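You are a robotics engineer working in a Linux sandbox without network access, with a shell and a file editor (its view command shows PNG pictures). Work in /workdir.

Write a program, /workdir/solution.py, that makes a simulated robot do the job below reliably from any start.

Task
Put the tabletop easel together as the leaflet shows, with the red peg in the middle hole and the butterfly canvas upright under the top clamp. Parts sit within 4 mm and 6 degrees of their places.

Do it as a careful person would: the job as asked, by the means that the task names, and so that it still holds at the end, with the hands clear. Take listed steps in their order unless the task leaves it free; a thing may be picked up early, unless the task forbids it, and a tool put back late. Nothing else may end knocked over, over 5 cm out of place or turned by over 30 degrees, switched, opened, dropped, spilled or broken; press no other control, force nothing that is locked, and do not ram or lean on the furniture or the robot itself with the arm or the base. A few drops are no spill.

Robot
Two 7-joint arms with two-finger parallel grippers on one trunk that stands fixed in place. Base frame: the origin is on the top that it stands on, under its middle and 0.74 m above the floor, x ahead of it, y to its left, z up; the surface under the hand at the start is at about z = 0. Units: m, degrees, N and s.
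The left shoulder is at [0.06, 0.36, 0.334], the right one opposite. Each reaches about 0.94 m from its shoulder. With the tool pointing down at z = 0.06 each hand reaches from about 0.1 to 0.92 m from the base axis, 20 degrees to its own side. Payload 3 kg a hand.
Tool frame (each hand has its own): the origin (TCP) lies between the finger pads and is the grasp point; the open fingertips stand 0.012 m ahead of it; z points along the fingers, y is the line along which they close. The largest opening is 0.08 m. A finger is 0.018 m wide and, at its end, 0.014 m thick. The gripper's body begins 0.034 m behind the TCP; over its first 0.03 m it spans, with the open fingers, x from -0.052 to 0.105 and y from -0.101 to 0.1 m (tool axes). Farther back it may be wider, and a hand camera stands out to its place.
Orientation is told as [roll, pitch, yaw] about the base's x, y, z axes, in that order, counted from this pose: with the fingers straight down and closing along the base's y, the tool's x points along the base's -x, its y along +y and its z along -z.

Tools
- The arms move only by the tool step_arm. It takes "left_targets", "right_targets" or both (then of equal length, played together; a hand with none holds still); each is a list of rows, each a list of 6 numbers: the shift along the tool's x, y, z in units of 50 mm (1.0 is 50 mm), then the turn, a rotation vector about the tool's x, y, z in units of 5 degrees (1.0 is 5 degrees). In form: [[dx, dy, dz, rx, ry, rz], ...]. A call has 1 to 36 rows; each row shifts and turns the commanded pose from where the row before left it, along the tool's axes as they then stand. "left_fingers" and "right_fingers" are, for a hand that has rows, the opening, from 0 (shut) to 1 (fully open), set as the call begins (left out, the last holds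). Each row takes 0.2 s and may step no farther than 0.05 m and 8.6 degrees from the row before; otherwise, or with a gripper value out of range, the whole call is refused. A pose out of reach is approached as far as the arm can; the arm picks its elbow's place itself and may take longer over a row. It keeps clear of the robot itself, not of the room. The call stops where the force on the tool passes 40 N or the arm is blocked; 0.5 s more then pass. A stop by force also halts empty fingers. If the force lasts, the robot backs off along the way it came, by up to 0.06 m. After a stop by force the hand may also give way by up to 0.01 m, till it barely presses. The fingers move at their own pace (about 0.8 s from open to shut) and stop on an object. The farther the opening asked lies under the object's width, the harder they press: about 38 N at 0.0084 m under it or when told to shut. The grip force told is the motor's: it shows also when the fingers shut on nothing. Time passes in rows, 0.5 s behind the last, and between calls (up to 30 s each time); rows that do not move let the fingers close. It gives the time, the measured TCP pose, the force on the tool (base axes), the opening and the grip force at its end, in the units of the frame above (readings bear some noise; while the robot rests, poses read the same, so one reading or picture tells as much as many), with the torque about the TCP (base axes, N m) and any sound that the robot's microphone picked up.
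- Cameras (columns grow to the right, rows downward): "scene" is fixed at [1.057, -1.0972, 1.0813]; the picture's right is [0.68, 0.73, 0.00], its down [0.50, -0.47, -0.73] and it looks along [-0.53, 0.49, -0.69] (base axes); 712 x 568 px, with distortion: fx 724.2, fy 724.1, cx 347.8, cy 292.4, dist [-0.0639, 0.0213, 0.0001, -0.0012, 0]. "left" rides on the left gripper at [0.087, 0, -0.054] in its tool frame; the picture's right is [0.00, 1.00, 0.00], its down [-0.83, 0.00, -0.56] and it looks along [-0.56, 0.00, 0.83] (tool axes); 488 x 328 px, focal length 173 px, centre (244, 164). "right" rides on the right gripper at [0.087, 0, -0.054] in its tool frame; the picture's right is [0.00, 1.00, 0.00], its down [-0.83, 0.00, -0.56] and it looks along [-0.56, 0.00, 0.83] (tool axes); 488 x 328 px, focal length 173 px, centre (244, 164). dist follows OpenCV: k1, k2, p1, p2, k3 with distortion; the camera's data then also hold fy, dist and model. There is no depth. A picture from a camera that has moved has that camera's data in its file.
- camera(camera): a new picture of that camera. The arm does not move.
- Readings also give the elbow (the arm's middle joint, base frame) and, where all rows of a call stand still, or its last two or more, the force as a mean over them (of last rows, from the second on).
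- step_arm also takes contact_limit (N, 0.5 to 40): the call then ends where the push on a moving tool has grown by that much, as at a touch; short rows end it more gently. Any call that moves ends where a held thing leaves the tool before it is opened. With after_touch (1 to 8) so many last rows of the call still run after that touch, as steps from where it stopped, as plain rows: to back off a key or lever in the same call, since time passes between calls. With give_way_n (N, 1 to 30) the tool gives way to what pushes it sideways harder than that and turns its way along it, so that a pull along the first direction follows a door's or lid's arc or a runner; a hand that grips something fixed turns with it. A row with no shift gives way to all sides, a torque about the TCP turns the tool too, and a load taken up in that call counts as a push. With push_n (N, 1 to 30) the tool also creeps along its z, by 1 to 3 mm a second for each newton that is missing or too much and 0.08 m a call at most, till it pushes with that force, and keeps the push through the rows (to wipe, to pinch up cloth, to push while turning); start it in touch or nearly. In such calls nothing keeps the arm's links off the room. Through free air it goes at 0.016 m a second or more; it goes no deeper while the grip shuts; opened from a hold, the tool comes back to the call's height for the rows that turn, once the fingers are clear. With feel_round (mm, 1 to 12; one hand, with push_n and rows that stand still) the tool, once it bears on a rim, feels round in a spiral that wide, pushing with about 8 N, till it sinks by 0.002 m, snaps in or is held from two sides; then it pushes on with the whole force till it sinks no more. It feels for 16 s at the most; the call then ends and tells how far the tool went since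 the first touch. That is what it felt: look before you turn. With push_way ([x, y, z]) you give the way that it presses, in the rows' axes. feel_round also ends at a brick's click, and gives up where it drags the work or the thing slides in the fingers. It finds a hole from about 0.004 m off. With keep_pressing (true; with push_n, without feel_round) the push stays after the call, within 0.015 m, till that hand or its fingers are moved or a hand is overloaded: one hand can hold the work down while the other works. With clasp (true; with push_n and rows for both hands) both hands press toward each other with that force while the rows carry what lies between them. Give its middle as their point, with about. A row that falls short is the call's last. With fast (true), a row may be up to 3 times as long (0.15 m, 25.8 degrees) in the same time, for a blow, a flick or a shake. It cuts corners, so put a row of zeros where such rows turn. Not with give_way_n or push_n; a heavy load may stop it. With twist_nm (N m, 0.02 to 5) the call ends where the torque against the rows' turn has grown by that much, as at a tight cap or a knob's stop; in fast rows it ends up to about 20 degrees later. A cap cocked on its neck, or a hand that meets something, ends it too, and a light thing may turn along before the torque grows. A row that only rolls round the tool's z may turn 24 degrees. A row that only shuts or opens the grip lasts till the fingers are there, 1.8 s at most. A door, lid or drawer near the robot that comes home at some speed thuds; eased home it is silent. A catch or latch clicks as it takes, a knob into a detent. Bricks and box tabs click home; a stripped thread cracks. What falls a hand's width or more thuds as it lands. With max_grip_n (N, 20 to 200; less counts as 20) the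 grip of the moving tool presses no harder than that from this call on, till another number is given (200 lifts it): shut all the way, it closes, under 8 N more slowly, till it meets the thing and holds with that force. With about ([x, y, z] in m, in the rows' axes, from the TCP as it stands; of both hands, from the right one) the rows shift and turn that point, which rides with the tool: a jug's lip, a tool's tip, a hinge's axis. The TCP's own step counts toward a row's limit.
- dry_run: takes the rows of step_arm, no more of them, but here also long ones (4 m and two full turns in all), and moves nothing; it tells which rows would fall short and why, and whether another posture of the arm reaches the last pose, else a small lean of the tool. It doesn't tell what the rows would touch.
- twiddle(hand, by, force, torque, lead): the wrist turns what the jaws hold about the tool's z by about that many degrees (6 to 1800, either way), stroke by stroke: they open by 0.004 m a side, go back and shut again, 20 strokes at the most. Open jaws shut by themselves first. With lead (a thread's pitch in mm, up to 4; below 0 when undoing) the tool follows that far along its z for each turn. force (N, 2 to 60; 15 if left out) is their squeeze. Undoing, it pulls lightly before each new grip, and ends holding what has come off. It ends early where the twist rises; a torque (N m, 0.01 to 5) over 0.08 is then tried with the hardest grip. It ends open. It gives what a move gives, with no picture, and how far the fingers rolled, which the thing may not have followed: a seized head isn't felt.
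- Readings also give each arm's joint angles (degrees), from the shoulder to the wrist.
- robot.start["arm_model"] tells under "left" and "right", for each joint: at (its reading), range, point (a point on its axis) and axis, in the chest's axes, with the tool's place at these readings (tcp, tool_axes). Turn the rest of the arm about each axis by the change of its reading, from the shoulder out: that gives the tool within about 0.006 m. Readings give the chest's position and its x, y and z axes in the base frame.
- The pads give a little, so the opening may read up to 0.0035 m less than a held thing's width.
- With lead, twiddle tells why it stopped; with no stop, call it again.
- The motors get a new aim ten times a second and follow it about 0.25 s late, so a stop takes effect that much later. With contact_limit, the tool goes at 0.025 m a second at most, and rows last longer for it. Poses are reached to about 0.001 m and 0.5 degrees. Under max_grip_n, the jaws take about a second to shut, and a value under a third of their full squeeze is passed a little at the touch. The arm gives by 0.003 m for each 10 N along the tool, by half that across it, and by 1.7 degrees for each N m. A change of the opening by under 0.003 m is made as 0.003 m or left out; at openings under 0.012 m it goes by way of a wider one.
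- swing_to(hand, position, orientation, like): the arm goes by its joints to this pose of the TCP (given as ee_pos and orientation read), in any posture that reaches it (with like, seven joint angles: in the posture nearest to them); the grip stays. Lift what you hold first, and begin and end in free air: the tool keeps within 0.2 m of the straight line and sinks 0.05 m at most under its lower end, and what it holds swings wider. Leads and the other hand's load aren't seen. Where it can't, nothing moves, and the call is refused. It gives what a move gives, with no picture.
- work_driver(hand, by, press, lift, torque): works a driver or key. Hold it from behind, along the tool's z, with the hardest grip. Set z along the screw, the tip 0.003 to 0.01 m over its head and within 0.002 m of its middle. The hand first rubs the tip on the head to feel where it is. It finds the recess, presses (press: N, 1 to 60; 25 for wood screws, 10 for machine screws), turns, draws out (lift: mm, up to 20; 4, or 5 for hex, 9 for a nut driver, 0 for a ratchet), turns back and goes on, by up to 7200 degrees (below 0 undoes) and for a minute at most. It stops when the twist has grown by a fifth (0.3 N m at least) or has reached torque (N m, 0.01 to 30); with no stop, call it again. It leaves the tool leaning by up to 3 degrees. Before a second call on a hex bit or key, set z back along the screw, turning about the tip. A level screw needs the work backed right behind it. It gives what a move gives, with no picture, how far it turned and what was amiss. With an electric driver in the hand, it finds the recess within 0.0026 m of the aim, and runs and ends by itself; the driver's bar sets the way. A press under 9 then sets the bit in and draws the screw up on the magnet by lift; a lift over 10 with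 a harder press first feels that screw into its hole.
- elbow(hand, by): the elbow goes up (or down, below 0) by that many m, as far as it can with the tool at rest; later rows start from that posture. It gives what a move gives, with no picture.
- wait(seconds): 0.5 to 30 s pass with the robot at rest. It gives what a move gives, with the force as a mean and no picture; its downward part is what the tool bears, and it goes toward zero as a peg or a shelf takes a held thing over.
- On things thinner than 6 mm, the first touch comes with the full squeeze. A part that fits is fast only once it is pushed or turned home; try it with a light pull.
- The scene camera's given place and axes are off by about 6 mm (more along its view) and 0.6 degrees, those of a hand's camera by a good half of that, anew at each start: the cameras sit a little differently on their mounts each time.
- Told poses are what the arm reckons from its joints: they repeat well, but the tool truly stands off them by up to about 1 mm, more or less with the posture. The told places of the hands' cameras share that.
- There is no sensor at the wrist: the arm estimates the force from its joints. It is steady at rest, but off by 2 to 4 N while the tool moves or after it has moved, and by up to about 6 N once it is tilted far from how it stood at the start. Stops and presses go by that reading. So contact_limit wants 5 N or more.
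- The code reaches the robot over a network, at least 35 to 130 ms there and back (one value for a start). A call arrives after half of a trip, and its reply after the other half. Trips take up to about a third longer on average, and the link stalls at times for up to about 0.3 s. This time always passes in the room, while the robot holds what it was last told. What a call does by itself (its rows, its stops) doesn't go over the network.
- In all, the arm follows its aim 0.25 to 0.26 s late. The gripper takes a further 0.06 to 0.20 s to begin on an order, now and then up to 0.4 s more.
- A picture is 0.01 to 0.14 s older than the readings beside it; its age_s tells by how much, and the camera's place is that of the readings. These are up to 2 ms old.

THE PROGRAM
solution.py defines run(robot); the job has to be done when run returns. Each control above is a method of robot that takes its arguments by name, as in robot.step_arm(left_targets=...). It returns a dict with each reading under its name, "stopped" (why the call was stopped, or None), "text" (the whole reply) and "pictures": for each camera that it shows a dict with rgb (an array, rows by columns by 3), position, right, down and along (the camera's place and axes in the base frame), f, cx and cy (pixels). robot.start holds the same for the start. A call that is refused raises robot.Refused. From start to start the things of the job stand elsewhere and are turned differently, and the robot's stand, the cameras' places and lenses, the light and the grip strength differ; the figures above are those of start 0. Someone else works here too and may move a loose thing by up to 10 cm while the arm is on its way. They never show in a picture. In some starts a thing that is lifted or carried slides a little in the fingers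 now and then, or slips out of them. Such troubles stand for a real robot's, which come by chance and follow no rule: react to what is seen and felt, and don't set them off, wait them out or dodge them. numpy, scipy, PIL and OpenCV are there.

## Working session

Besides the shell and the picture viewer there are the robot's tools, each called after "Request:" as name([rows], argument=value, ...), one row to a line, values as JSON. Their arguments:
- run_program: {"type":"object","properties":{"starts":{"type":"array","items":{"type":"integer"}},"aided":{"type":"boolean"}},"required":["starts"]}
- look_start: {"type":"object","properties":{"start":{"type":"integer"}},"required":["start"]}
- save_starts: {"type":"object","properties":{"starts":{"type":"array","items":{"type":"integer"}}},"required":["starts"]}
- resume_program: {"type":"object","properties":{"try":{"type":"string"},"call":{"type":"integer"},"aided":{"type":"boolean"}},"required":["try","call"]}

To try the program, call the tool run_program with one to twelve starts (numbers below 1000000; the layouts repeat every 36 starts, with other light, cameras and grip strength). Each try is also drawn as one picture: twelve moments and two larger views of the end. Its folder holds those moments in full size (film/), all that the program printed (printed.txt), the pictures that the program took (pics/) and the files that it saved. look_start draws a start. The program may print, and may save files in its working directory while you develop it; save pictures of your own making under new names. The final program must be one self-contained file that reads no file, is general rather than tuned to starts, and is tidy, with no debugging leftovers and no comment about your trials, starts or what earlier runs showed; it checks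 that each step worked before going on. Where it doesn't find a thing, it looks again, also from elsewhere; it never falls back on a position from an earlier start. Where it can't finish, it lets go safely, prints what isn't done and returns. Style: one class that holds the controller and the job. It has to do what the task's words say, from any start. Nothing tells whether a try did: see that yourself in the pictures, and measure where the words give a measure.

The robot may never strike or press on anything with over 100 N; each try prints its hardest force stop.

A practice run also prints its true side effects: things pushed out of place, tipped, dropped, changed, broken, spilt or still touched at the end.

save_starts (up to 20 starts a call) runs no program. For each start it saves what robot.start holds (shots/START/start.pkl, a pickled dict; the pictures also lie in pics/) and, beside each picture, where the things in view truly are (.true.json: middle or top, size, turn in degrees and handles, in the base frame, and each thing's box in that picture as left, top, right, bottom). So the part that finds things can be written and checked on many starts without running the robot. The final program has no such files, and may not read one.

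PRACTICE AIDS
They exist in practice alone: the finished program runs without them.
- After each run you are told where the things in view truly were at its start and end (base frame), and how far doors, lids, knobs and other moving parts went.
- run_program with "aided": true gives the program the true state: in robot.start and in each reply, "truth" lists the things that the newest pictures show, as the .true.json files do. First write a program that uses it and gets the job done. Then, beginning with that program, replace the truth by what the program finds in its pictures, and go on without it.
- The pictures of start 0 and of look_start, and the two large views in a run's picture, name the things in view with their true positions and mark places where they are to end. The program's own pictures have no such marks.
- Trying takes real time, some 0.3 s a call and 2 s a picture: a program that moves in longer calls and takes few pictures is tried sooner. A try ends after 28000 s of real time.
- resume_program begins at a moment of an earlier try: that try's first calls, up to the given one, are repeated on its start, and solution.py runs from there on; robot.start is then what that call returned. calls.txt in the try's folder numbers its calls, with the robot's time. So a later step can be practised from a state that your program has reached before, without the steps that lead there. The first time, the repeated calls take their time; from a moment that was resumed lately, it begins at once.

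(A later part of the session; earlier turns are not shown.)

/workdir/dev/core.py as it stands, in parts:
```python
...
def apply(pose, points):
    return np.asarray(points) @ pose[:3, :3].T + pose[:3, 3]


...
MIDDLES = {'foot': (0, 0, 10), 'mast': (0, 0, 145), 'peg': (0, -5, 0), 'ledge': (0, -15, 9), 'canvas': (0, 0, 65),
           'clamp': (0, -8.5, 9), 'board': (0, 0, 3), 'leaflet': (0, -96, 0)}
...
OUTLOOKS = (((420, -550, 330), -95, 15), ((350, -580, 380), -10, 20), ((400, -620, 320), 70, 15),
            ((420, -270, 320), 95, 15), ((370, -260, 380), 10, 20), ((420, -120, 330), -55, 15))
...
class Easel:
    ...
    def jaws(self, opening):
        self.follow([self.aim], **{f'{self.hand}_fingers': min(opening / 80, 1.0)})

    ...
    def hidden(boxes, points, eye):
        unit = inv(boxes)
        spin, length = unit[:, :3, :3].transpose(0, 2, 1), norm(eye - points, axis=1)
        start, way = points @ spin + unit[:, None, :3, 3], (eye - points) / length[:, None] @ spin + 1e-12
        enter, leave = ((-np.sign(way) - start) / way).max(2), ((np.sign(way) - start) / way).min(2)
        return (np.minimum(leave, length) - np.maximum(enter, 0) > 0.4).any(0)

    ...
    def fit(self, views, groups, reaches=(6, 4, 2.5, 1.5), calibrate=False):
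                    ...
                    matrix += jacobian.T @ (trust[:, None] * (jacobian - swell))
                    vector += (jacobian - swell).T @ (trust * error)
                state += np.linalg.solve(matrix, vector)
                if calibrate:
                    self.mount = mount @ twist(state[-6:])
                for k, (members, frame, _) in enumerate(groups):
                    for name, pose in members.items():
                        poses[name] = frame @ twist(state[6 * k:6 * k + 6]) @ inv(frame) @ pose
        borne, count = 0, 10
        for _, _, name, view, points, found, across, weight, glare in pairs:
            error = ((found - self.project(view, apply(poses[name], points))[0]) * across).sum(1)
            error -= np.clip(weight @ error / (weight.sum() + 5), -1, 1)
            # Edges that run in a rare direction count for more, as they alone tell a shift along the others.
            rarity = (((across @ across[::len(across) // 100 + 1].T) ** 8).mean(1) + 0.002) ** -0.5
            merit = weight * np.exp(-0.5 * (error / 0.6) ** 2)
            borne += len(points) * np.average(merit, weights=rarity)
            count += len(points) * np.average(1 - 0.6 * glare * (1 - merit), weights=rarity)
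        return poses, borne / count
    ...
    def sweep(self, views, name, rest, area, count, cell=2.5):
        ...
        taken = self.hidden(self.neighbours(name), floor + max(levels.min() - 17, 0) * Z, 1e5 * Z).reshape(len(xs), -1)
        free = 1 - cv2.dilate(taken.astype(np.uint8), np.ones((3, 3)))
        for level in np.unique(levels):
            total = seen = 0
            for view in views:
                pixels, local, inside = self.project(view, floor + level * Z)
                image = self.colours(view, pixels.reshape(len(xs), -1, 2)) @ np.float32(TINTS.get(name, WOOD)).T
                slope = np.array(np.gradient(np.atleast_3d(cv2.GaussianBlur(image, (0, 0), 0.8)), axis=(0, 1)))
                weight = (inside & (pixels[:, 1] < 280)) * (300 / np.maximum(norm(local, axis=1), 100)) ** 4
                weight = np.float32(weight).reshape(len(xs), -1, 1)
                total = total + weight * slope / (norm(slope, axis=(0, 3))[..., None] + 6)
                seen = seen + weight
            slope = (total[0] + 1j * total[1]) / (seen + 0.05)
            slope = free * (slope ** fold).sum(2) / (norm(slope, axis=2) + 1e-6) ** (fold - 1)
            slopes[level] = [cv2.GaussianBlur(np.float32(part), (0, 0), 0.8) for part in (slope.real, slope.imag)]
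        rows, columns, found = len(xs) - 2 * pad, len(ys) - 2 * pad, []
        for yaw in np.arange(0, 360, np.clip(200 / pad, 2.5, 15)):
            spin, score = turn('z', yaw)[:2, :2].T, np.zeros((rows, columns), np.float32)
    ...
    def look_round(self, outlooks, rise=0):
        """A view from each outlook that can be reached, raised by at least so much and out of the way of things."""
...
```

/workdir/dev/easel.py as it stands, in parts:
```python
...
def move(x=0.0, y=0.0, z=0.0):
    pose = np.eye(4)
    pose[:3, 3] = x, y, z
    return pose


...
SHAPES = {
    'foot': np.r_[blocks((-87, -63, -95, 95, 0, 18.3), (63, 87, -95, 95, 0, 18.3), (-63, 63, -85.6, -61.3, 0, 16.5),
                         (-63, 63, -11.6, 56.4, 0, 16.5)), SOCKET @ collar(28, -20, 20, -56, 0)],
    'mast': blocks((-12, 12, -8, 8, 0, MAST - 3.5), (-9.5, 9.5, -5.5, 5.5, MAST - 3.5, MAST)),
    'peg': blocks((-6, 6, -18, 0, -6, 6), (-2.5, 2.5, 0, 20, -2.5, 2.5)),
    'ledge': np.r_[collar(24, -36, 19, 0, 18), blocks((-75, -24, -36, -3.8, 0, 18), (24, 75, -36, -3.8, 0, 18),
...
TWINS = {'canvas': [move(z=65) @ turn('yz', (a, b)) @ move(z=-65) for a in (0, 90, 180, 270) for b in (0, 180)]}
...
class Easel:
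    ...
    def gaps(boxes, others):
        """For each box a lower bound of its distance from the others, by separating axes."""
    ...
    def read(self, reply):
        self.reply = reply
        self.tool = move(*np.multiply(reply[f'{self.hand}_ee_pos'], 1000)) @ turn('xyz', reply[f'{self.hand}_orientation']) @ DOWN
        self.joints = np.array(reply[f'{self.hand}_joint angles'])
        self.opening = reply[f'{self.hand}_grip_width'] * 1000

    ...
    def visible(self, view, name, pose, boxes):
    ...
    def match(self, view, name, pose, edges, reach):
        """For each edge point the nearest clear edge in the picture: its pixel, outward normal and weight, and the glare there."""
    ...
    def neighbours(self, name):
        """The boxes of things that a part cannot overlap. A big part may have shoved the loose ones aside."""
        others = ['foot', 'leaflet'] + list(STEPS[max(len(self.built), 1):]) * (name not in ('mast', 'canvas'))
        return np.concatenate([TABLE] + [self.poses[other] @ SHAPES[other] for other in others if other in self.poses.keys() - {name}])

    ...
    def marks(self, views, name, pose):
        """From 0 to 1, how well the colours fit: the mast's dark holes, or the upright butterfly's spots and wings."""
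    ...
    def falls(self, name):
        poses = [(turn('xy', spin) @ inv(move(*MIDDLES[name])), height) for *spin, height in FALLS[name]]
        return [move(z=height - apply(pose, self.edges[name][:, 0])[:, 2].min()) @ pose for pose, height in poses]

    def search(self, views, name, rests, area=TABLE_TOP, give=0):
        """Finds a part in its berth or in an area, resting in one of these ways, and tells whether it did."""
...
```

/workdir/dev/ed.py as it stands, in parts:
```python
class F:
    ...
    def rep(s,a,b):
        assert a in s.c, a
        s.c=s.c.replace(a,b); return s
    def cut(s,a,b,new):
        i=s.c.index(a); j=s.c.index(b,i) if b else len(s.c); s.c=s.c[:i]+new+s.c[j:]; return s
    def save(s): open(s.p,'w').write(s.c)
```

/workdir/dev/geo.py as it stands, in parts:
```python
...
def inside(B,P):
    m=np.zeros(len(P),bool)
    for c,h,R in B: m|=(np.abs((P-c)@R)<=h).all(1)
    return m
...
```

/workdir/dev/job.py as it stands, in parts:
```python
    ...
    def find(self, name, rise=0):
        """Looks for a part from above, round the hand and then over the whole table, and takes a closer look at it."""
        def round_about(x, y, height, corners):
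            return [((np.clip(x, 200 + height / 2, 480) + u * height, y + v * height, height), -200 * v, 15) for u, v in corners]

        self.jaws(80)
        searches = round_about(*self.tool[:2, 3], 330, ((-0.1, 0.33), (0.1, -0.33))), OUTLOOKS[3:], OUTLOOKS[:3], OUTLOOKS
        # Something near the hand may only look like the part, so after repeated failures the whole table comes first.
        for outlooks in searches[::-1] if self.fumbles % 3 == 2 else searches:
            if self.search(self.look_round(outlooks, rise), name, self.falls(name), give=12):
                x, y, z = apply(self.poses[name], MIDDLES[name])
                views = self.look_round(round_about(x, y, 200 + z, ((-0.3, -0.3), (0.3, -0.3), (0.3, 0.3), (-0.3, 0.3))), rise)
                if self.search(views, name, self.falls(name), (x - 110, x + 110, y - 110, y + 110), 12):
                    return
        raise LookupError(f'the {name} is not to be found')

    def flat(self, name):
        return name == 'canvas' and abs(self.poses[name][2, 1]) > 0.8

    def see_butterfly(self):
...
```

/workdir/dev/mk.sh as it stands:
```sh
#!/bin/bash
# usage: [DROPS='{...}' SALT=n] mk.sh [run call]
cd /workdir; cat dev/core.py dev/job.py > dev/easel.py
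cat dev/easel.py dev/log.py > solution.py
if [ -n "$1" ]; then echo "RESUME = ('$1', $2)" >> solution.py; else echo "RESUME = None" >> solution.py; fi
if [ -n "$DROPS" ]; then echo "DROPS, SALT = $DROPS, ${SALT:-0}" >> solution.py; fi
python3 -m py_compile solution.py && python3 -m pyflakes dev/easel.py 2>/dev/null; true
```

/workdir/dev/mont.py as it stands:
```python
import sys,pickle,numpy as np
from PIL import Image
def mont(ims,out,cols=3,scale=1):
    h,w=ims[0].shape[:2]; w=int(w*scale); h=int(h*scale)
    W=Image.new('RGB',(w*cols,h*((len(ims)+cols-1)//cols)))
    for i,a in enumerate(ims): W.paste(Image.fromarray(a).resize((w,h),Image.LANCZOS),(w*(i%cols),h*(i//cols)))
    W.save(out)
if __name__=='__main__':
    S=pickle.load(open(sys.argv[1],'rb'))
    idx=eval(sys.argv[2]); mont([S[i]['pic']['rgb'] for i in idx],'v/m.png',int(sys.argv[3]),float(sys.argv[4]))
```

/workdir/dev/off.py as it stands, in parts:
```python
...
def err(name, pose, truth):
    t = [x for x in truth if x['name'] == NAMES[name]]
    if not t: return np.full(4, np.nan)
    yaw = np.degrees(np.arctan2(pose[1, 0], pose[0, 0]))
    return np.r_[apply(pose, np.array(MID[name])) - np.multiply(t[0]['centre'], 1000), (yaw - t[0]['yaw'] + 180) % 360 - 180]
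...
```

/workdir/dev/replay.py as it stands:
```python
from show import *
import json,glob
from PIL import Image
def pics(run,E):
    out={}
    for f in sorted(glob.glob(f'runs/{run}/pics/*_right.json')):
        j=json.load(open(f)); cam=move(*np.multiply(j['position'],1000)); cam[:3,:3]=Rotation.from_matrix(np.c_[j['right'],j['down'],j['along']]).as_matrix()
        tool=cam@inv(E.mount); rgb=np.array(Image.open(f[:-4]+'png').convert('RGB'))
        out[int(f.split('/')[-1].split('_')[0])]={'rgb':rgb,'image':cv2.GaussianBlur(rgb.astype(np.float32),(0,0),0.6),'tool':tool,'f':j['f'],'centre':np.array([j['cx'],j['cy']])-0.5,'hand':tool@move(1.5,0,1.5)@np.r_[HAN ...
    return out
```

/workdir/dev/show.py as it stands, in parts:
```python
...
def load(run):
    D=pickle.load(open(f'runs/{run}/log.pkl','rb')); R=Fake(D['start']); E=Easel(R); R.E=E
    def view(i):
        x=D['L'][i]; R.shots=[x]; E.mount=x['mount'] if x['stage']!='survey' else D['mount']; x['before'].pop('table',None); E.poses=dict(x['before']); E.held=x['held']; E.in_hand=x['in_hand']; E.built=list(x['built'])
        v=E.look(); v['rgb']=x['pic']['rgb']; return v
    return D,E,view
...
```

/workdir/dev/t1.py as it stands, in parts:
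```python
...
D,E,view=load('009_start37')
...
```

```bash
cd /workdir; cat > dev/t84.py <<'P'
# regression of find's searches: margin of the true candidate over the best false one, for several priors
from show import *
import glob,re
from multiprocessing import Pool
def sets(r):
    out=[]
    try: lines=open(f'runs/{r}/notes.txt').read().split('\n')
    except Exception: return out
    for l in lines:
        m=re.match(r'\[\d+ search\] refit v (\[.*?\]) \S+ (\w+)',l)
        if m and (r,m[1],m[2]) not in out: out.append((r,m[1],m[2]))
    return out
def job(a):
    r,ids,name=a; ids=eval(ids)
    try: D,E,view=load(r)
    except Exception: return None
    if not D['L'][ids[0]]['stage'].startswith('find'): return None
    V=[view(i) for i in ids]; truth=sum([D['L'][i]['truth'] or [] for i in ids],[])
    fit=E.fit; log=[]
    def f(views,groups,*a,**k):
        p,s=fit(views,groups,*a,**k); n=name
        boxes=np.concatenate([T@SHAPES[m] for m,T in {**E.poses,**p}.items() if m!='board' or m in p])
        cnt=sum(len(E.visible(v,n,p[n],boxes)) for v in views)
        free=E.gaps(p[n]@SHAPES[n],E.neighbours(n)).min()>-5
        mk=max(0.6+0.4*E.marks(views,n,t) for t in p[n]@TWINS.get(n,[move()]))
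        log.append((free*s*mk,cnt,norm(err(n,p[n],truth)[:2])))
        return p,s
    E.fit=f; E.search(V,name,E.falls(name),give=12)
    return r,ids,name,np.array(log)
if __name__=='__main__':
    jobs=sum([sets(r[5:]) for p in sys.argv[1:] for r in sorted(glob.glob('runs/'+p))],[]); print(len(jobs),flush=True)
    res=[x for x in Pool(2).map(job,jobs,1) if x]; pickle.dump(res,open('dev/t84.pkl','wb')); print(len(res))
P
ls -d runs/* | sed 's/_.*//' | uniq -c | tail -22; python3 - <<'P'
import sys,glob; sys.path.insert(0,'dev')
from t84 import sets
for p in range(40,57): print(p,sum(len(sets(r[5:])) for r in glob.glob(f'runs/0{p}_*')),end='; ')
P
```

```text
      1 runs/035
      1 runs/036
      1 runs/037
      1 runs/038
      1 runs/039
      1 runs/040
      1 runs/041
      1 runs/042
      1 runs/043
      1 runs/044
      1 runs/045
      1 runs/046
      1 runs/047
      8 runs/048
      4 runs/049
      1 runs/050
      8 runs/051
      8 runs/052
      2 runs/053
      1 runs/054
     12 runs/055
      1 runs/056
40 4; 41 2; 42 6; 43 0; 44 2; 45 48; 46 10; 47 0; 48 288; 49 62; 50 8; 51 111; 52 110; 53 0; 54 2; 55 62; 56 7; 
```

```bash
cd /workdir; time OMP_NUM_THREADS=1 timeout 570 python3 dev/t84.py "052_*" "055_*" "056_*"
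```

```text
179
139
real	8m28.343s
user	16m15.248s
sys	0m23.874s
```

```bash
cd /workdir; cat > dev/t85.py <<'P'
import pickle,numpy as np
res=pickle.load(open('dev/t84.pkl','rb'))
for prior in (10,30,50,80,120):
    good=wrong=none=0; lines=[]
    for r,ids,name,log in res:
        s=log[:,0]*(log[:,1]+10)/(log[:,1]+prior); ok=log[:,2]<15
        t=s[ok].max() if ok.any() else 0; f=s[~ok].max() if (~ok).any() else 0
        if max(t,f)<0.4: none+=1; k='none'
        elif t>f: good+=1; k=''
        else: wrong+=1; k='WRONG'
        if prior in(10,50) and (k=='WRONG' or 0<t<0.47): lines.append(f'  {r} {ids} {name} {k} t{t:.2f} n{log[ok][s[ok].argmax(),1] if ok.any() else 0:.0f} f{f:.2f} n{log[~ok][s[~ok].argmax(),1] if (~ok).any() else 0:.0f}')
    print(prior,good,wrong,none); print('\n'.join(lines))
P
python3 dev/t85.py
```

```text
10 131 5 3
  052_start110 [48, 49, 50, 51] ledge WRONG t0.82 n1892 f0.93 n62
  052_start111 [24, 25] mast WRONG t0.49 n334 f0.55 n379
  055_start118 [60, 61] ledge WRONG t0.76 n476 f0.77 n47
  055_start118 [69, 70, 71, 72] ledge WRONG t0.72 n1899 f0.81 n67
  056_start116 [7, 8] ledge WRONG t0.75 n502 f0.79 n60
30 135 1 3

50 135 1 3
  052_start111 [24, 25] mast WRONG t0.44 n334 f0.50 n379
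  055_start118 [82, 83] canvas  t0.44 n606 f0.27 n595
80 135 1 3

120 132 1 6
```

```bash
cd /workdir; cp dev/core.py dev/core_v9.py; cp dev/job.py dev/job_v9.py; cat > /tmp/e2.py <<'P'
import sys; sys.path.insert(0,'dev')
from ed import F
F('dev/core.py').rep("""        borne, count = 0, 10
""","""        # A few edges may fit by chance, the more so with several pictures to choose from.
        borne, count = 0, 10 if len(views) == 1 else 40
""").save()
F('dev/job.py').cut("""        self.jaws(80)
        searches =""","""        raise LookupError(f'the {name} is not to be found')""","""        self.jaws(80)
        views, pair, square = [], ((-0.1, 0.33), (0.1, -0.33)), ((-0.3, -0.3), (0.3, -0.3), (0.3, 0.3), (-0.3, 0.3))
        rounds = (round_about(*self.tool[:2, 3], 330, pair), OUTLOOKS[3:], OUTLOOKS[:3],
                  round_about(0, 0, 330, pair), round_about(0, -750, 330, pair))
        for index, outlooks in enumerate(rounds):
            views += self.look_round(outlooks, rise)
            # Something near the hand may only look like the part, so after repeated failures the whole table is seen first.
            if (index > 1 or self.fumbles % 3 < 2) and self.search(views, name, self.falls(name), give=12):
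                x, y, z = apply(self.poses[name], MIDDLES[name])
                closer = self.look_round(round_about(x, y, 200 + z, square), rise)
                if self.search(closer, name, self.falls(name), (x - 110, x + 110, y - 110, y + 110), 12):
                    return
                views += closer
""").save()
P
cat dev/ed.py; python3 /tmp/e2.py; sed -n 1,24p dev/job.py; dev/mk.sh 055_start116 105; cat > dev/t83.py <<'P'
from show import *
D,E,view=load('056_start116')
for ids in ([7,8],[11,12,13],[9,10,11,12,13],[7,8,9,10,11,12,13],[11,12,13,14,15,16],[9,10,11,12,13,14,15,16],[17,18,19,20,21,22],range(7,23)):
    V=[view(i) for i in ids]; E.poses.pop('ledge',None); m=[]; E.probe=m.append; t=time.time()
    r=E.search(V,'ledge',E.falls('ledge'),give=12); print(ids,m,apply(E.poses['ledge'],MIDDLES['ledge']) if r else '',round(time.time()-t))
P
OMP_NUM_THREADS=1 python3 dev/t83.py
```

```text
class F:
    def __init__(s,p): s.p=p; s.c=open(p).read()
    def rep(s,a,b):
        assert a in s.c, a
        s.c=s.c.replace(a,b); return s
    def cut(s,a,b,new):
        i=s.c.index(a); j=s.c.index(b,i) if b else len(s.c); s.c=s.c[:i]+new+s.c[j:]; return s
    def save(s): open(s.p,'w').write(s.c)
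    # ---- Keeping track

    def find(self, name, rise=0):
        """Looks for a part from above, round the hand and then over the whole table, and takes a closer look at it."""
        def round_about(x, y, height, corners):
            return [((np.clip(x, 200 + height / 2, 480) + u * height, y + v * height, height), -200 * v, 15) for u, v in corners]

        self.jaws(80)
        views, pair, square = [], ((-0.1, 0.33), (0.1, -0.33)), ((-0.3, -0.3), (0.3, -0.3), (0.3, 0.3), (-0.3, 0.3))
        rounds = (round_about(*self.tool[:2, 3], 330, pair), OUTLOOKS[3:], OUTLOOKS[:3],
                  round_about(0, 0, 330, pair), round_about(0, -750, 330, pair))
        for index, outlooks in enumerate(rounds):
            views += self.look_round(outlooks, rise)
            # Something near the hand may only look like the part, so after repeated failures the whole table is seen first.
            if (index > 1 or self.fumbles % 3 < 2) and self.search(views, name, self.falls(name), give=12):
                x, y, z = apply(self.poses[name], MIDDLES[name])
                closer = self.look_round(round_about(x, y, 200 + z, square), rise)
                if self.search(closer, name, self.falls(name), (x - 110, x + 110, y - 110, y + 110), 12):
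                    return
                views += closer
        raise LookupError(f'the {name} is not to be found')

    def flat(self, name):
        return name == 'canvas' and abs(self.poses[name][2, 1]) > 0.8
[7, 8] ['found 0.70'] [184.5  14.7   9.6] 4
[11, 12, 13] ['found 0.34']  4
[9, 10, 11, 12, 13] ['found 0.77'] [184.1  16.1   7.9] 5
[7, 8, 9, 10, 11, 12, 13] ['found 0.75'] [184.5  14.7   9.3] 6
[11, 12, 13, 14, 15, 16] ['found 0.34']  5
[9, 10, 11, 12, 13, 14, 15, 16] ['found 0.77'] [184.1  16.1   7.9] 6
[17, 18, 19, 20, 21, 22] ['found 0.32']  6
range(7, 23) ['found 0.76'] [184.5  14.8   9.5] 10
```

```bash
cd /workdir; sed -i 's/^for ids in .*/for ids in ([12],[12,13],[11,12],[11,13],[20,21,22],[21,22]):/' dev/t83.py; OMP_NUM_THREADS=1 python3 dev/t83.py; OMP_NUM_THREADS=1 python3 dev/show.py 056_start116 "[11,12,13,9]" 2 1.3
```

```text
[12] ['found 0.82'] [183.8  16.3   7.6] 4
[12, 13] ['found 0.73'] [183.8  16.3   7.6] 3
[11, 12] ['found 0.59'] [ 449.1 -538.2   38.6] 4
[11, 13] ['found 0.38']  4
[20, 21, 22] ['found 0.33']  4
[21, 22] ['found 0.72'] [183.6  16.7   7.5] 4
```

View /workdir/v/m.png

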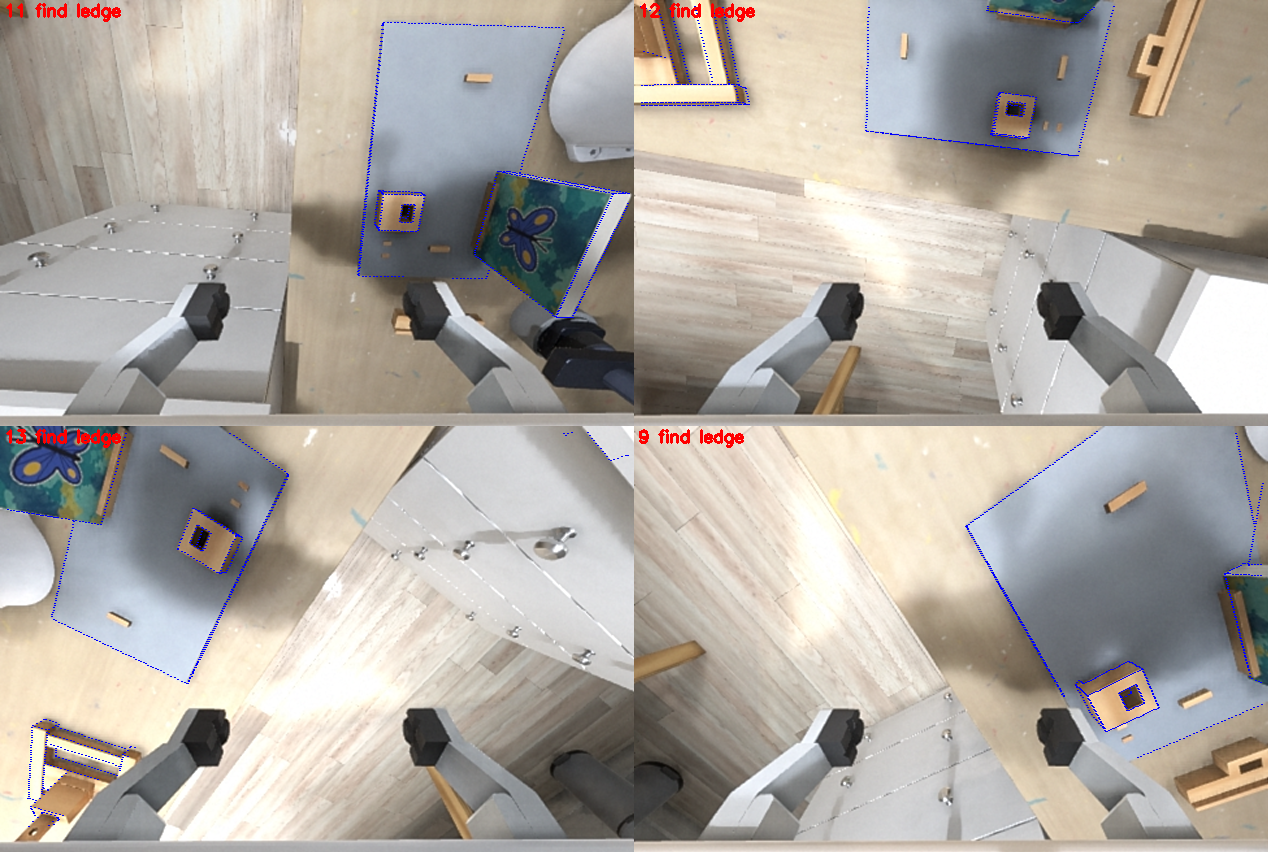

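```bash
cd /workdir; cat > /tmp/e3.py <<'P'
import sys; sys.path.insert(0,'dev')
from ed import F
F('dev/core.py').rep("""                weight = (inside & (pixels[:, 1] < 280)) * (300 / np.maximum(norm(local, axis=1), 100)) ** 4
""","""                low = inside & (pixels[:, 1] > 200)
                inside[low] = ~self.hidden(inv(view['tool'] @ self.mount) @ view['hand'], local[low], np.zeros(3))
                weight = (inside & (pixels[:, 1] < 280)) * (300 / np.maximum(norm(local, axis=1), 100)) ** 4
""").save()
P
python3 /tmp/e3.py; dev/mk.sh 055_start116 105; sed -i 's/^for ids in .*/for ids in ([11,12],[11,12,13],[11,12,13,14,15,16],[20,21,22],range(17,23),range(7,23)):/' dev/t83.py; OMP_NUM_THREADS=1 python3 dev/t83.py
```

```text
[11, 12] ['found 0.74'] [184.   16.2   7.8] 4
[11, 12, 13] ['found 0.74'] [184.   16.2   7.8] 5
[11, 12, 13, 14, 15, 16] ['found 0.74'] [184.   16.2   7.8] 7
[20, 21, 22] ['found 0.73'] [183.5  16.8   7.3] 5
range(17, 23) ['found 0.73'] [183.5  16.8   7.3] 7
range(7, 23) ['found 0.76'] [184.5  14.8   9.5] 13
```

```bash
cd /workdir; time OMP_NUM_THREADS=1 timeout 570 python3 dev/t76.py "055_*" "052_*" "051_*" "048_*" | cut -c1-150
```

```text
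start115 can 0.71/0.16 mas 0.81/0.56 led 0.77/0.40 cla 0.74/0.00 peg 0.70/0.02
start116 can 0.74/0.21 mas 0.84/0.59 led 0.80/0.32 cla 0.69/0.28 peg 0.72/0.00
start117 can 0.80/0.30 mas 0.84/0.57 led 0.82/0.26 cla 0.75/0.36 peg 0.68/0.01
start118 can 0.71/0.21 mas 0.77/0.52 led 0.76/0.25 cla 0.65/0.27 peg 0.66/0.01
start119 can 0.73/0.09 mas 0.85/0.57 led 0.76/0.25 cla 0.70/0.22 peg 0.71/0.01
start120 can 0.74/0.13 mas 0.77/0.54 led 0.74/0.31 cla 0.73/0.30 peg 0.68/0.02
start121 can 0.72/0.17 mas 0.82/0.58 led 0.77/0.36 cla 0.76/0.34 peg 0.72/0.02
start122 can 0.73/0.23 mas 0.83/0.60 led 0.81/0.30 cla 0.75/0.00 peg 0.70/0.02
start123 can 0.75/0.13 mas 0.82/0.54 led 0.81/0.44 cla 0.79/0.30 peg 0.64/0.00
start124 can 0.70/0.27 mas 0.81/0.54 led 0.72/0.25 cla 0.70/0.25 peg 0.65/0.02
start125 can 0.78/0.29 mas 0.84/0.55 led 0.81/0.44 cla 0.76/0.23 peg 0.68/0.01
start126 can 0.69/0.16 mas 0.76/0.52 led 0.73/0.26 cla 0.68/0.00 peg 0.61/0.01
start102 can 0.74/0.18 mas 0.80/0.55 led 0.74/0.23 cla 0.69/0.21 peg 0.63/0.01
start108 can 0.74/0.28 mas 0.81/0.54 led 0.77/0.33 cla 0.76/0.00 peg 0.67/0.01
start109 can 0.70/0.10 mas 0.82/0.52 led 0.72/0.37 cla 0.73/0.20 peg 0.69/0.00
start110 can 0.80/0.29 mas 0.84/0.54 led 0.85/0.28 cla 0.77/0.00 peg 0.72/0.02
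start111 can 0.74/0.09 mas 0.87/0.53 led 0.79/0.26 cla 0.72/0.00 peg 0.73/0.02
start112 can 0.72/0.21 mas 0.79/0.51 led 0.71/0.25 cla 0.70/0.00 peg 0.66/0.00
start113 can 0.75/0.25 mas 0.86/0.53 led 0.77/0.34 cla 0.73/0.00 peg 0.71/0.00
start114 can 0.69/0.26 mas 0.77/0.49 led 0.72/0.37 cla 0.73/0.00 peg 0.67/0.00
start100 can 0.66/0.14 mas 0.80/0.52 led 0.73/0.23 cla 0.71/0.00 peg 0.74/0.01
start101 can 0.67/0.11 mas 0.82/0.53 led 0.78/0.24 cla 0.75/0.00 peg 0.68/0.03
start103 can 0.77/0.09 mas 0.83/0.11 led 0.74/0.19 cla 0.66/0.20 peg 0.68/0.01
start104 can 0.68/0.21 mas 0.72/0.49 led 0.73/0.26 cla 0.68/0.00 peg 0.63/0.00
start105 can 0.72/0.33 mas 0.76/0.52 led 0.75/0.31 cla 0.71/0.31 peg 0.63/0.01
start106 can 0.77/0.20 mas 0.81/0.55 led 0.80/0.24 cla 0.72/0.00 peg 0.61/0.00
start107 can 0.67/0.09 mas 0.72/0.49 led 0.72/0.23 cla 0.74/0.00 peg 0.60/0.00
start84 can 0.71/0.10 mas 0.81/0.56 led 0.80/0.35 cla 0.80/0.22 peg 0.71/0.02
start85 can 0.70/0.19 mas 0.78/0.53 led 0.71/0.33 cla 0.71/0.28 peg 0.65/0.02
start86 can 0.79/0.23 mas 0.84/0.58 led 0.85/0.32 cla 0.80/0.00 peg 0.69/0.01
start87 can 0.79/0.14 mas 0.81/0.53 led 0.81/0.28 cla 0.77/0.28 peg 0.70/0.01
start88 can 0.73/0.26 mas 0.81/0.52 led 0.79/0.26 cla 0.73/0.27 peg 0.66/0.02
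start89 can 0.64/0.13 mas 0.75/0.51 led 0.74/0.33 cla 0.71/0.29 peg 0.62/0.00
start90 can 0.80/0.17 mas 0.82/0.56 led 0.78/0.21 cla 0.72/0.00 peg 0.64/0.02
start91 can 0.68/0.23 mas 0.74/0.48 led 0.71/0.29 cla 0.73/0.19 peg 0.62/0.01
real	4m13.454s
user	7m7.664s
sys	0m11.065s
```

Request:
resume_program(try="055_start116", call=105, aided=true)

```text
start 116: the program ran to its end; ended at 591 s after 145 calls; force stops 0; side effects: none; picture: runs/057_start116/film.png
truly, at the start (base frame, m): easel foot middle [0.282, -0.556, 0.035], turned 135.0 degrees; easel mast middle [0.225, -0.236, 0.021], turned -177.0 degrees; ledge peg middle [0.287, -0.113, 0.015], turned 93.0 degrees; canvas ledge middle [0.308, -0.312, 0.019], turned 93.0 degrees; butterfly canvas middle [0.156, -0.18, 0.071], turned 93.0 degrees; top clamp middle [0.298, -0.18, 0.02], turned 93.0 degrees; easel parts board middle [0.24, -0.236, 0.01], turned 93.0 degrees
truly, at the end (base frame, m): easel foot middle [0.278, -0.69, 0.035], turned -170.0 degrees; easel mast middle [0.287, -0.741, 0.169], turned -170.0 degrees; ledge peg middle [0.284, -0.722, 0.114], turned -165.0 degrees; canvas ledge middle [0.284, -0.726, 0.135], turned -170.0 degrees; butterfly canvas middle [0.286, -0.733, 0.205], turned -170.0 degrees; top clamp middle [0.289, -0.756, 0.272], turned -169.0 degrees; easel parts board middle [0.24, -0.236, 0.01], turned 93.0 degrees
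The easel is put together.
built 6 cpu 92
```

```bash
cd /workdir; dev/mk.sh; tail -1 solution.py
```

```text
RESUME = None
```

Request:
run_program(starts=[127,128,129,130,131,132,133,134,135,136,137,138], aided=true)

```text
start 127: the program ran to its end; ended at 546 s after 247 calls; force stops 0; side effects: none; picture: runs/058_start127/film.png
truly, at the start (base frame, m): easel foot middle [0.339, -0.611, 0.035], turned -17.0 degrees; easel mast middle [0.308, -0.228, 0.021], turned 176.0 degrees; ledge peg middle [0.386, -0.114, 0.015], turned 86.0 degrees; canvas ledge middle [0.4, -0.328, 0.019], turned -87.0 degrees; butterfly canvas middle [0.248, -0.164, 0.071], turned 86.0 degrees; top clamp middle [0.445, -0.177, 0.013], turned -95.0 degrees
truly, at the end (base frame, m): easel foot middle [0.367, -0.688, 0.035], turned -170.0 degrees; easel mast middle [0.376, -0.739, 0.169], turned -170.0 degrees; ledge peg middle [0.372, -0.719, 0.114], turned -164.0 degrees; canvas ledge middle [0.373, -0.723, 0.135], turned -170.0 degrees; butterfly canvas middle [0.374, -0.73, 0.205], turned -169.0 degrees; top clamp middle [0.38, -0.754, 0.272], turned -170.0 degrees; easel leaflet middle [0.068, -0.706, 0.133], turned 99.0 degrees; easel parts board middle [0.323, -0.23, 0.01], turned 86.0 degrees
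Setback: the mast slipped out of the fingers.
Setback: the clamp slipped out of the fingers.
The easel is put together.
built 6 cpu 120

start 128: the program ran to its end; ended at 519 s after 237 calls; force stops 0; side effects: none; picture: runs/058_start128/film.png
truly, at the start (base frame, m): easel foot middle [0.369, -0.573, 0.035], turned 133.0 degrees; easel mast middle [0.318, -0.25, 0.021], turned -177.0 degrees; ledge peg middle [0.38, -0.127, 0.015], turned 93.0 degrees; canvas ledge middle [0.401, -0.326, 0.019], turned 93.0 degrees; butterfly canvas middle [0.249, -0.194, 0.071], turned 93.0 degrees; top clamp middle [0.391, -0.194, 0.02], turned 93.0 degrees; easel parts board middle [0.333, -0.249, 0.01], turned 93.0 degrees
truly, at the end (base frame, m): easel foot middle [0.375, -0.693, 0.035], turned -170.0 degrees; easel mast middle [0.384, -0.744, 0.169], turned -170.0 degrees; ledge peg middle [0.38, -0.724, 0.114], turned -164.0 degrees; canvas ledge middle [0.381, -0.727, 0.135], turned -171.0 degrees; butterfly canvas middle [0.382, -0.735, 0.205], turned -170.0 degrees; top clamp middle [0.387, -0.758, 0.272], turned -171.0 degrees; easel parts board middle [0.333, -0.249, 0.01], turned 93.0 degrees
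Setback: the peg is not where it was.
Setback: the peg did not go into its place.
The easel is put together.
built 6 cpu 118

start 129: the program ran to its end; ended at 1272 s after 518 calls; force stops 0; side effects: none; picture: runs/058_start129/film.png
truly, at the start (base frame, m): easel foot middle [0.314, -0.546, 0.035], turned 105.0 degrees; easel mast middle [0.29, -0.198, 0.021], turned -179.0 degrees; ledge peg middle [0.356, -0.076, 0.015], turned 91.0 degrees; canvas ledge middle [0.397, -0.269, 0.019], turned -29.0 degrees; butterfly canvas middle [0.224, -0.139, 0.071], turned 91.0 degrees; top clamp middle [0.409, -0.15, 0.016], turned 72.0 degrees; easel parts board middle [0.305, -0.197, 0.01], turned 91.0 degrees
truly, at the end (base frame, m): easel foot middle [0.364, -0.743, 0.035], turned -173.0 degrees; easel mast middle [0.371, -0.794, 0.169], turned -173.0 degrees; ledge peg middle [0.368, -0.773, 0.114], turned -168.0 degrees; canvas ledge middle [0.369, -0.779, 0.135], turned -173.0 degrees; butterfly canvas middle [0.369, -0.786, 0.205], turned -173.0 degrees; top clamp middle [0.372, -0.809, 0.272], turned -173.0 degrees
Setback: the peg did not go into its place.
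Setback: the peg did not go into its place.
The easel is put together.
built 6 cpu 297

start 130: the program ran to its end; ended at 467 s after 184 calls; force stops 0; side effects: none; picture: runs/058_start130/film.png
truly, at the start (base frame, m): easel foot middle [0.274, -0.573, 0.035], turned -40.0 degrees; easel mast middle [0.26, -0.181, 0.021], turned 166.0 degrees; ledge peg middle [0.356, -0.081, 0.015], turned 76.0 degrees; canvas ledge middle [0.328, -0.302, 0.019], turned -80.0 degrees; butterfly canvas middle [0.212, -0.107, 0.071], turned 76.0 degrees; top clamp middle [0.383, -0.026, 0.013], turned -20.0 degrees
truly, at the end (base frame, m): easel foot middle [0.315, -0.69, 0.035], turned -170.0 degrees; easel mast middle [0.325, -0.741, 0.169], turned -170.0 degrees; ledge peg middle [0.32, -0.721, 0.114], turned -164.0 degrees; canvas ledge middle [0.321, -0.725, 0.135], turned -170.0 degrees; butterfly canvas middle [0.324, -0.732, 0.205], turned -170.0 degrees; top clamp middle [0.328, -0.756, 0.272], turned -169.0 degrees; easel leaflet middle [-0.004, -0.706, 0.133], turned 80.0 degrees
The easel is put together.
built 6 cpu 106

start 131: the program ran to its end; ended at 463 s after 182 calls; force stops 0; side effects: none; picture: runs/058_start131/film.png
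truly, at the start (base frame, m): easel foot middle [0.342, -0.57, 0.035], turned 24.0 degrees; easel mast middle [0.322, -0.209, 0.021], turned 171.0 degrees; ledge peg middle [0.408, -0.101, 0.015], turned 81.0 degrees; canvas ledge middle [0.45, -0.31, 0.017], turned -60.0 degrees; butterfly canvas middle [0.266, -0.14, 0.071], turned 81.0 degrees; top clamp middle [0.405, -0.169, 0.02], turned 81.0 degrees; easel parts board middle [0.336, -0.211, 0.01], turned 81.0 degrees
truly, at the end (base frame, m): easel foot middle [0.378, -0.69, 0.035], turned -170.0 degrees; easel mast middle [0.387, -0.741, 0.169], turned -170.0 degrees; ledge peg middle [0.384, -0.721, 0.114], turned -164.0 degrees; canvas ledge middle [0.385, -0.724, 0.135], turned -170.0 degrees; butterfly canvas middle [0.385, -0.732, 0.205], turned -170.0 degrees; top clamp middle [0.39, -0.756, 0.272], turned -169.0 degrees
The easel is put together.
built 6 cpu 101

start 132: the program ran to its end; ended at 1139 s after 450 calls; force stops 0; side effects: none; picture: runs/058_start132/film.png
truly, at the start (base frame, m): easel foot middle [0.312, -0.623, 0.035], turned -151.0 degrees; easel mast middle [0.32, -0.224, 0.021], turned 162.0 degrees; ledge peg middle [0.423, -0.131, 0.015], turned 72.0 degrees; canvas ledge middle [0.371, -0.324, 0.019], turned 72.0 degrees; butterfly canvas middle [0.277, -0.146, 0.071], turned 72.0 degrees; top clamp middle [0.436, -0.193, 0.018], turned 145.0 degrees; easel parts board middle [0.335, -0.228, 0.01], turned 72.0 degrees
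truly, at the end (base frame, m): easel foot middle [0.378, -0.691, 0.035], turned -170.0 degrees; easel mast middle [0.388, -0.741, 0.169], turned -170.0 degrees; ledge peg middle [0.383, -0.721, 0.114], turned -163.0 degrees; canvas ledge middle [0.384, -0.726, 0.135], turned -170.0 degrees; butterfly canvas middle [0.386, -0.733, 0.205], turned -170.0 degrees; top clamp middle [0.391, -0.755, 0.272], turned -169.0 degrees; easel parts board middle [0.335, -0.228, 0.01], turned 72.0 degrees
Setback: the easel is not where it was.
Setback: the easel is not where it was.
The easel is put together.
built 6 cpu 310

start 133: the program ran to its end; ended at 423 s after 172 calls; force stops 0; side effects: none; picture: runs/058_start133/film.png
truly, at the start (base frame, m): easel foot middle [0.3, -0.604, 0.035], turned 104.0 degrees; easel mast middle [0.34, -0.236, 0.021], turned -175.0 degrees; ledge peg middle [0.399, -0.11, 0.015], turned 95.0 degrees; canvas ledge middle [0.45, -0.34, 0.019], turned 131.0 degrees; butterfly canvas middle [0.271, -0.182, 0.071], turned 95.0 degrees; top clamp middle [0.412, -0.178, 0.02], turned 95.0 degrees; easel parts board middle [0.355, -0.235, 0.01], turned 95.0 degrees
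truly, at the end (base frame, m): easel foot middle [0.399, -0.689, 0.035], turned -169.0 degrees; easel mast middle [0.409, -0.74, 0.169], turned -169.0 degrees; ledge peg middle [0.405, -0.72, 0.114], turned -163.0 degrees; canvas ledge middle [0.406, -0.724, 0.135], turned -169.0 degrees; butterfly canvas middle [0.407, -0.732, 0.205], turned -169.0 degrees; top clamp middle [0.412, -0.754, 0.272], turned -169.0 degrees; easel parts board middle [0.355, -0.235, 0.01], turned 95.0 degrees
The easel is put together.
built 6 cpu 94

start 134: the program ran to its end; ended at 426 s after 175 calls; force stops 0; side effects: none; picture: runs/058_start134/film.png
truly, at the start (base frame, m): easel foot middle [0.347, -0.625, 0.035], turned 141.0 degrees; easel mast middle [0.33, -0.249, 0.021], turned -179.0 degrees; ledge peg middle [0.396, -0.128, 0.015], turned 91.0 degrees; canvas ledge middle [0.449, -0.346, 0.019], turned -109.0 degrees; butterfly canvas middle [0.264, -0.191, 0.071], turned 91.0 degrees; top clamp middle [0.405, -0.196, 0.02], turned 91.0 degrees; easel parts board middle [0.345, -0.249, 0.01], turned 91.0 degrees
truly, at the end (base frame, m): easel foot middle [0.388, -0.691, 0.035], turned -169.0 degrees; easel mast middle [0.398, -0.741, 0.169], turned -169.0 degrees; ledge peg middle [0.394, -0.721, 0.114], turned -163.0 degrees; canvas ledge middle [0.396, -0.725, 0.135], turned -169.0 degrees; butterfly canvas middle [0.396, -0.733, 0.205], turned -169.0 degrees; top clamp middle [0.401, -0.755, 0.272], turned -169.0 degrees; easel parts board middle [0.345, -0.249, 0.01], turned 91.0 degrees
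The easel is put together.
built 6 cpu 95

start 135: the program ran to its end; ended at 684 s after 269 calls; force stops 0; side effects: none; picture: runs/058_start135/film.png
truly, at the start (base frame, m): easel foot middle [0.347, -0.568, 0.035], turned -73.0 degrees; easel mast middle [0.308, -0.233, 0.021], turned 179.0 degrees; ledge peg middle [0.38, -0.114, 0.015], turned 89.0 degrees; canvas ledge middle [0.386, -0.314, 0.019], turned 89.0 degrees; butterfly canvas middle [0.245, -0.171, 0.071], turned 89.0 degrees; top clamp middle [0.386, -0.182, 0.02], turned 89.0 degrees; easel parts board middle [0.323, -0.233, 0.01], turned 89.0 degrees
truly, at the end (base frame, m): easel foot middle [0.366, -0.695, 0.035], turned -170.0 degrees; easel mast middle [0.375, -0.746, 0.169], turned -170.0 degrees; ledge peg middle [0.371, -0.724, 0.114], turned -165.0 degrees; canvas ledge middle [0.372, -0.73, 0.135], turned -170.0 degrees; butterfly canvas middle [0.369, -0.738, 0.205], turned -170.0 degrees; top clamp middle [0.378, -0.76, 0.272], turned -170.0 degrees; easel leaflet middle [0.044, -0.696, 0.133], turned 105.0 degrees
Setback: the peg did not go into its place.
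Setback: the peg did not go into its place.
Setback: the canvas did not go into its place.
Put together, but not seen to be in place: canvas.
built 6 cpu 157

start 136: the program ran to its end; ended at 430 s after 176 calls; force stops 0; side effects: none; picture: runs/058_start136/film.png
truly, at the start (base frame, m): easel foot middle [0.347, -0.495, 0.035], turned -65.0 degrees; easel mast middle [0.263, -0.176, 0.021], turned 179.0 degrees; ledge peg middle [0.335, -0.058, 0.015], turned 89.0 degrees; canvas ledge middle [0.365, -0.215, 0.019], turned -43.0 degrees; butterfly canvas middle [0.199, -0.114, 0.071], turned 89.0 degrees; top clamp middle [0.198, -0.233, 0.015], turned 110.0 degrees
truly, at the end (base frame, m): easel foot middle [0.32, -0.689, 0.035], turned -170.0 degrees; easel mast middle [0.33, -0.74, 0.169], turned -170.0 degrees; ledge peg middle [0.326, -0.72, 0.114], turned -164.0 degrees; canvas ledge middle [0.326, -0.724, 0.135], turned -170.0 degrees; butterfly canvas middle [0.327, -0.731, 0.205], turned -170.0 degrees; top clamp middle [0.333, -0.754, 0.272], turned -170.0 degrees; easel leaflet middle [0.04, -0.717, 0.133], turned 99.0 degrees
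The easel is put together.
built 6 cpu 100

start 137: the program ran to its end; ended at 687 s after 300 calls; force stops 0; side effects: none; picture: runs/058_start137/film.png
truly, at the start (base frame, m): easel foot middle [0.27, -0.538, 0.035], turned -120.0 degrees; easel mast middle [0.297, -0.171, 0.021], turned -168.0 degrees; ledge peg middle [0.34, -0.039, 0.015], turned 102.0 degrees; canvas ledge middle [0.419, -0.31, 0.019], turned -52.0 degrees; butterfly canvas middle [0.221, -0.125, 0.071], turned 102.0 degrees; top clamp middle [0.373, -0.133, 0.019], turned 26.0 degrees; easel parts board middle [0.311, -0.168, 0.01], turned 102.0 degrees
truly, at the end (base frame, m): easel foot middle [0.356, -0.698, 0.035], turned -170.0 degrees; easel mast middle [0.365, -0.749, 0.169], turned -170.0 degrees; ledge peg middle [0.36, -0.727, 0.114], turned -164.0 degrees; canvas ledge middle [0.362, -0.733, 0.134], turned -170.0 degrees; butterfly canvas middle [0.363, -0.74, 0.205], turned -170.0 degrees; top clamp middle [0.368, -0.763, 0.272], turned -170.0 degrees
Setback: the foot is not where it was.
Setback: the peg did not go into its place.
Setback: the peg did not go into its place.
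Setback: the clamp slipped out of the fingers.
The easel is put together.
built 6 cpu 168

start 138: the program ran to its end; ended at 1635 s after 667 calls; force stops 0; side effects: none; picture: runs/058_start138/film.png
truly, at the start (base frame, m): easel foot middle [0.298, -0.575, 0.035], turned -30.0 degrees; easel mast middle [0.335, -0.253, 0.021], turned -178.0 degrees; ledge peg middle [0.399, -0.131, 0.015], turned 92.0 degrees; canvas ledge middle [0.449, -0.391, 0.019], turned 179.0 degrees; butterfly canvas middle [0.268, -0.196, 0.071], turned 92.0 degrees; top clamp middle [0.409, -0.198, 0.02], turned 92.0 degrees; easel parts board middle [0.35, -0.253, 0.01], turned 92.0 degrees
truly, at the end (base frame, m): easel foot middle [0.395, -0.691, 0.035], turned -168.0 degrees; easel mast middle [0.463, -0.899, 0.017], turned -179.0 degrees; ledge peg middle [0.463, -0.842, 0.028], turned -150.0 degrees; canvas ledge middle [0.462, -0.864, 0.028], turned 178.0 degrees; butterfly canvas middle [0.464, -0.957, 0.029], turned 174.0 degrees; top clamp middle [0.41, -0.199, 0.02], turned 90.0 degrees; easel parts board middle [0.35, -0.253, 0.01], turned 92.0 degrees
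Setback: the peg did not go into its place.
Setback: the peg did not go into its place.
Setback: the peg is not where it was.
Setback: the ledge slipped out of the fingers.
Setback: the canvas slipped out of the fingers.
Setback: the clamp did not go into its place.
Setback: the easel is not where it was.
Setback: the easel is not where it was.
Stopped: the clamp would not go into its place. Not in place: clamp.
built 5 cpu 439
```

```bash
cd /workdir; for s in 128 129 132 135 137 138; do echo == $s; grep -E "TROUBLE" runs/058_start$s/notes.txt | cut -c1-90; done; cat dev/t78.py dev/t81.py
```

```text
== 128
[74 take peg] TROUBLE the peg is not where it was
[135 put peg] TROUBLE the peg did not go into its place
== 129
[103 put peg] TROUBLE the peg did not go into its place
[128 put peg] TROUBLE the peg did not go into its place
[176 put peg] TROUBLE the peg did not go into its place
[202 put peg] TROUBLE the peg did not go into its place
[241 put peg] TROUBLE the peg did not go into its place
[256 put peg] TROUBLE the peg did not go into its place
[304 put peg] TROUBLE the peg did not go into its place
[319 put peg] TROUBLE the peg did not go into its place
[367 put peg] TROUBLE the peg did not go into its place
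[381 put peg] TROUBLE the peg did not go into its place
[417 put peg] TROUBLE the peg did not go into its place
== 132
[53 put mast] TROUBLE the easel is not where it was
[59 put mast] TROUBLE the easel is not where it was
[117 put mast] TROUBLE the easel is not where it was
[123 put mast] TROUBLE the easel is not where it was
[181 put mast] TROUBLE the easel is not where it was
[187 put mast] TROUBLE the easel is not where it was
[238 put mast] TROUBLE the easel is not where it was
== 135
[103 put peg] TROUBLE the peg did not go into its place
[135 put peg] TROUBLE the peg did not go into its place
[216 put canvas] TROUBLE the canvas did not go into its place
== 137
[21 take foot] TROUBLE the foot is not where it was
[126 put peg] TROUBLE the peg did not go into its place
[141 put peg] TROUBLE the peg did not go into its place
[246 put clamp] TROUBLE the clamp slipped out of the fingers
== 138
[107 put peg] TROUBLE the peg did not go into its place
[133 put peg] TROUBLE the peg did not go into its place
[153 take peg] TROUBLE the peg is not where it was
[217 take ledge] TROUBLE the ledge slipped out of the fingers
[271 put canvas] TROUBLE the canvas slipped out of the fingers
[345 put clamp] TROUBLE the clamp did not go into its place
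[352 put clamp] TROUBLE the easel is not where it was
[412 put clamp] TROUBLE the easel is not where it was
[419 put clamp] TROUBLE the easel is not where it was
[474 put clamp] TROUBLE the easel is not where it was
[480 put clamp] TROUBLE the easel is not where it was
[533 put clamp] TROUBLE the easel is not where it was
[539 put clamp] TROUBLE the easel is not where it was
[591 put clamp] TROUBLE the easel is not where it was
[597 put clamp] TROUBLE the easel is not where it was
[649 put clamp] TROUBLE the easel is not where it was
[655 put clamp] TROUBLE the easel is not where it was
import glob,re,sys
for r in sorted(glob.glob('runs/0[3-9]*_start*/notes.txt')):
    L=open(r).read().split('\n'); out=[]; last=None; grip=''
    for l in L:
        if 'pick_up peg] grip plan_placing [' in l: grip=re.findall(r'[-\d.]+',l.split('plan_placing')[1])[1:6]
        if 'PROBE slid' in l: last=l
        if 'put peg] PROBE tip' in l:
            v=[float(x) for x in re.findall(r'-?\d+\.\d*',l.split('tip')[1])]
            if last: s=[float(x) for x in re.findall(r'-?\d+\.\d*',last.split('slid')[1])]; out.append(f'|z{s[2]:+.1f} y{s[1]:+.1f}'); last=None
            if v[1]<12: out.append(f'{v[2]:+.1f}/{v[3]:.2f}')
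        if 'put peg] TROUBLE the peg did not' in l: out.append('MISS')
    if out: print(r[5:-10],grip and grip[1],*out)
from show import *
from multiprocessing import Pool
rows=pickle.load(open('dev/pegs.pkl','rb'))
def T(truth,n):
    t=[x for x in truth if x['name']==NAMES[n]]; return t[0] if t else None
def job(a):
    run,i,miss=a; D,E,view=load(run); x,y=D['L'][i:i+2]
    if y['stage']!='put peg': return None
    tr=y['truth']+x['truth']; f,m,p=T(tr,'foot'),T(tr,'mast'),T(y['truth'],'peg')
    if not(f and m and p): return None
    F=move(*np.multiply(f['centre'][:2],1000))@turn('z',f['yaw']); s=apply(F@SOCKET,(0,0,-20)); c=np.multiply(m['centre'],1000)
    hole=s+(c-s)*68/125; pt=np.multiply(p['centre'],1000)
    v1=view(i); v2=view(i+1); M=E.poses['mast']; ih=E.in_hand; E.poses['peg']=v2['tool']@ih
    front=1 if (M[:3,1]@F[:3,1])>0 else -1
    goal=M@PLACES['peg'][1]; R=(F@SOCKET)[:3,:3]
    def e(M2,ih=ih): return ((apply(v2['tool']@ih,(0,1,0))-pt)-(apply(M2,(0,0,88))-hole))@R
    out={'first':e(M)}; rs=(2.5,2,1.5,1.5)
    out['now']=e(E.fit([v2],[({'mast':M},goal,(1,.1,1.5,.1,.1,.1))],rs)[0]['mast'])
    out['two']=e(E.fit([v1,v2],[({'mast':M},goal,(1.5,3,1.5,.1,.1,.1))],rs)[0]['mast'])
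    out['two1']=e(E.fit([v1,v2],[({'mast':M},goal,(1.5,3,1.5,1,1,1))],rs)[0]['mast'])
    out['one']=e(E.fit([v2],[({'mast':M},goal,(1.5,3,1.5,.1,.1,.1))],rs)[0]['mast'])
    out['one1']=e(E.fit([v2],[({'mast':M},goal,(1.5,3,1.5,1,1,1))],rs)[0]['mast'])
    out['peg']=(apply(v2['tool']@ih,(0,1,0))-pt)@R; out['mast']=(apply(M,(0,0,88))-hole)@R
    return a,out
if __name__=='__main__':
    res=[r for r in Pool(2).map(job,[r for r in rows if r[0] not in('034_start82','034_start79','034_start78')]) if r]; print(len(res))
    np.set_printoptions(precision=2)
    for k in res[0][1]:
        a=np.array([r[1][k] for r in res]); m=np.array([r[0][2] for r in res]); print(k,'mean',a.mean(0),'sd',a.std(0),'miss mean',a[m].mean(0))
    pickle.dump(res,open('dev/pegres.pkl','wb'))
    for r in res:
        if r[0][2]: print(r[0],r[1]['now'].round(1),r[1]['two'].round(1),r[1]['peg'].round(1))
```

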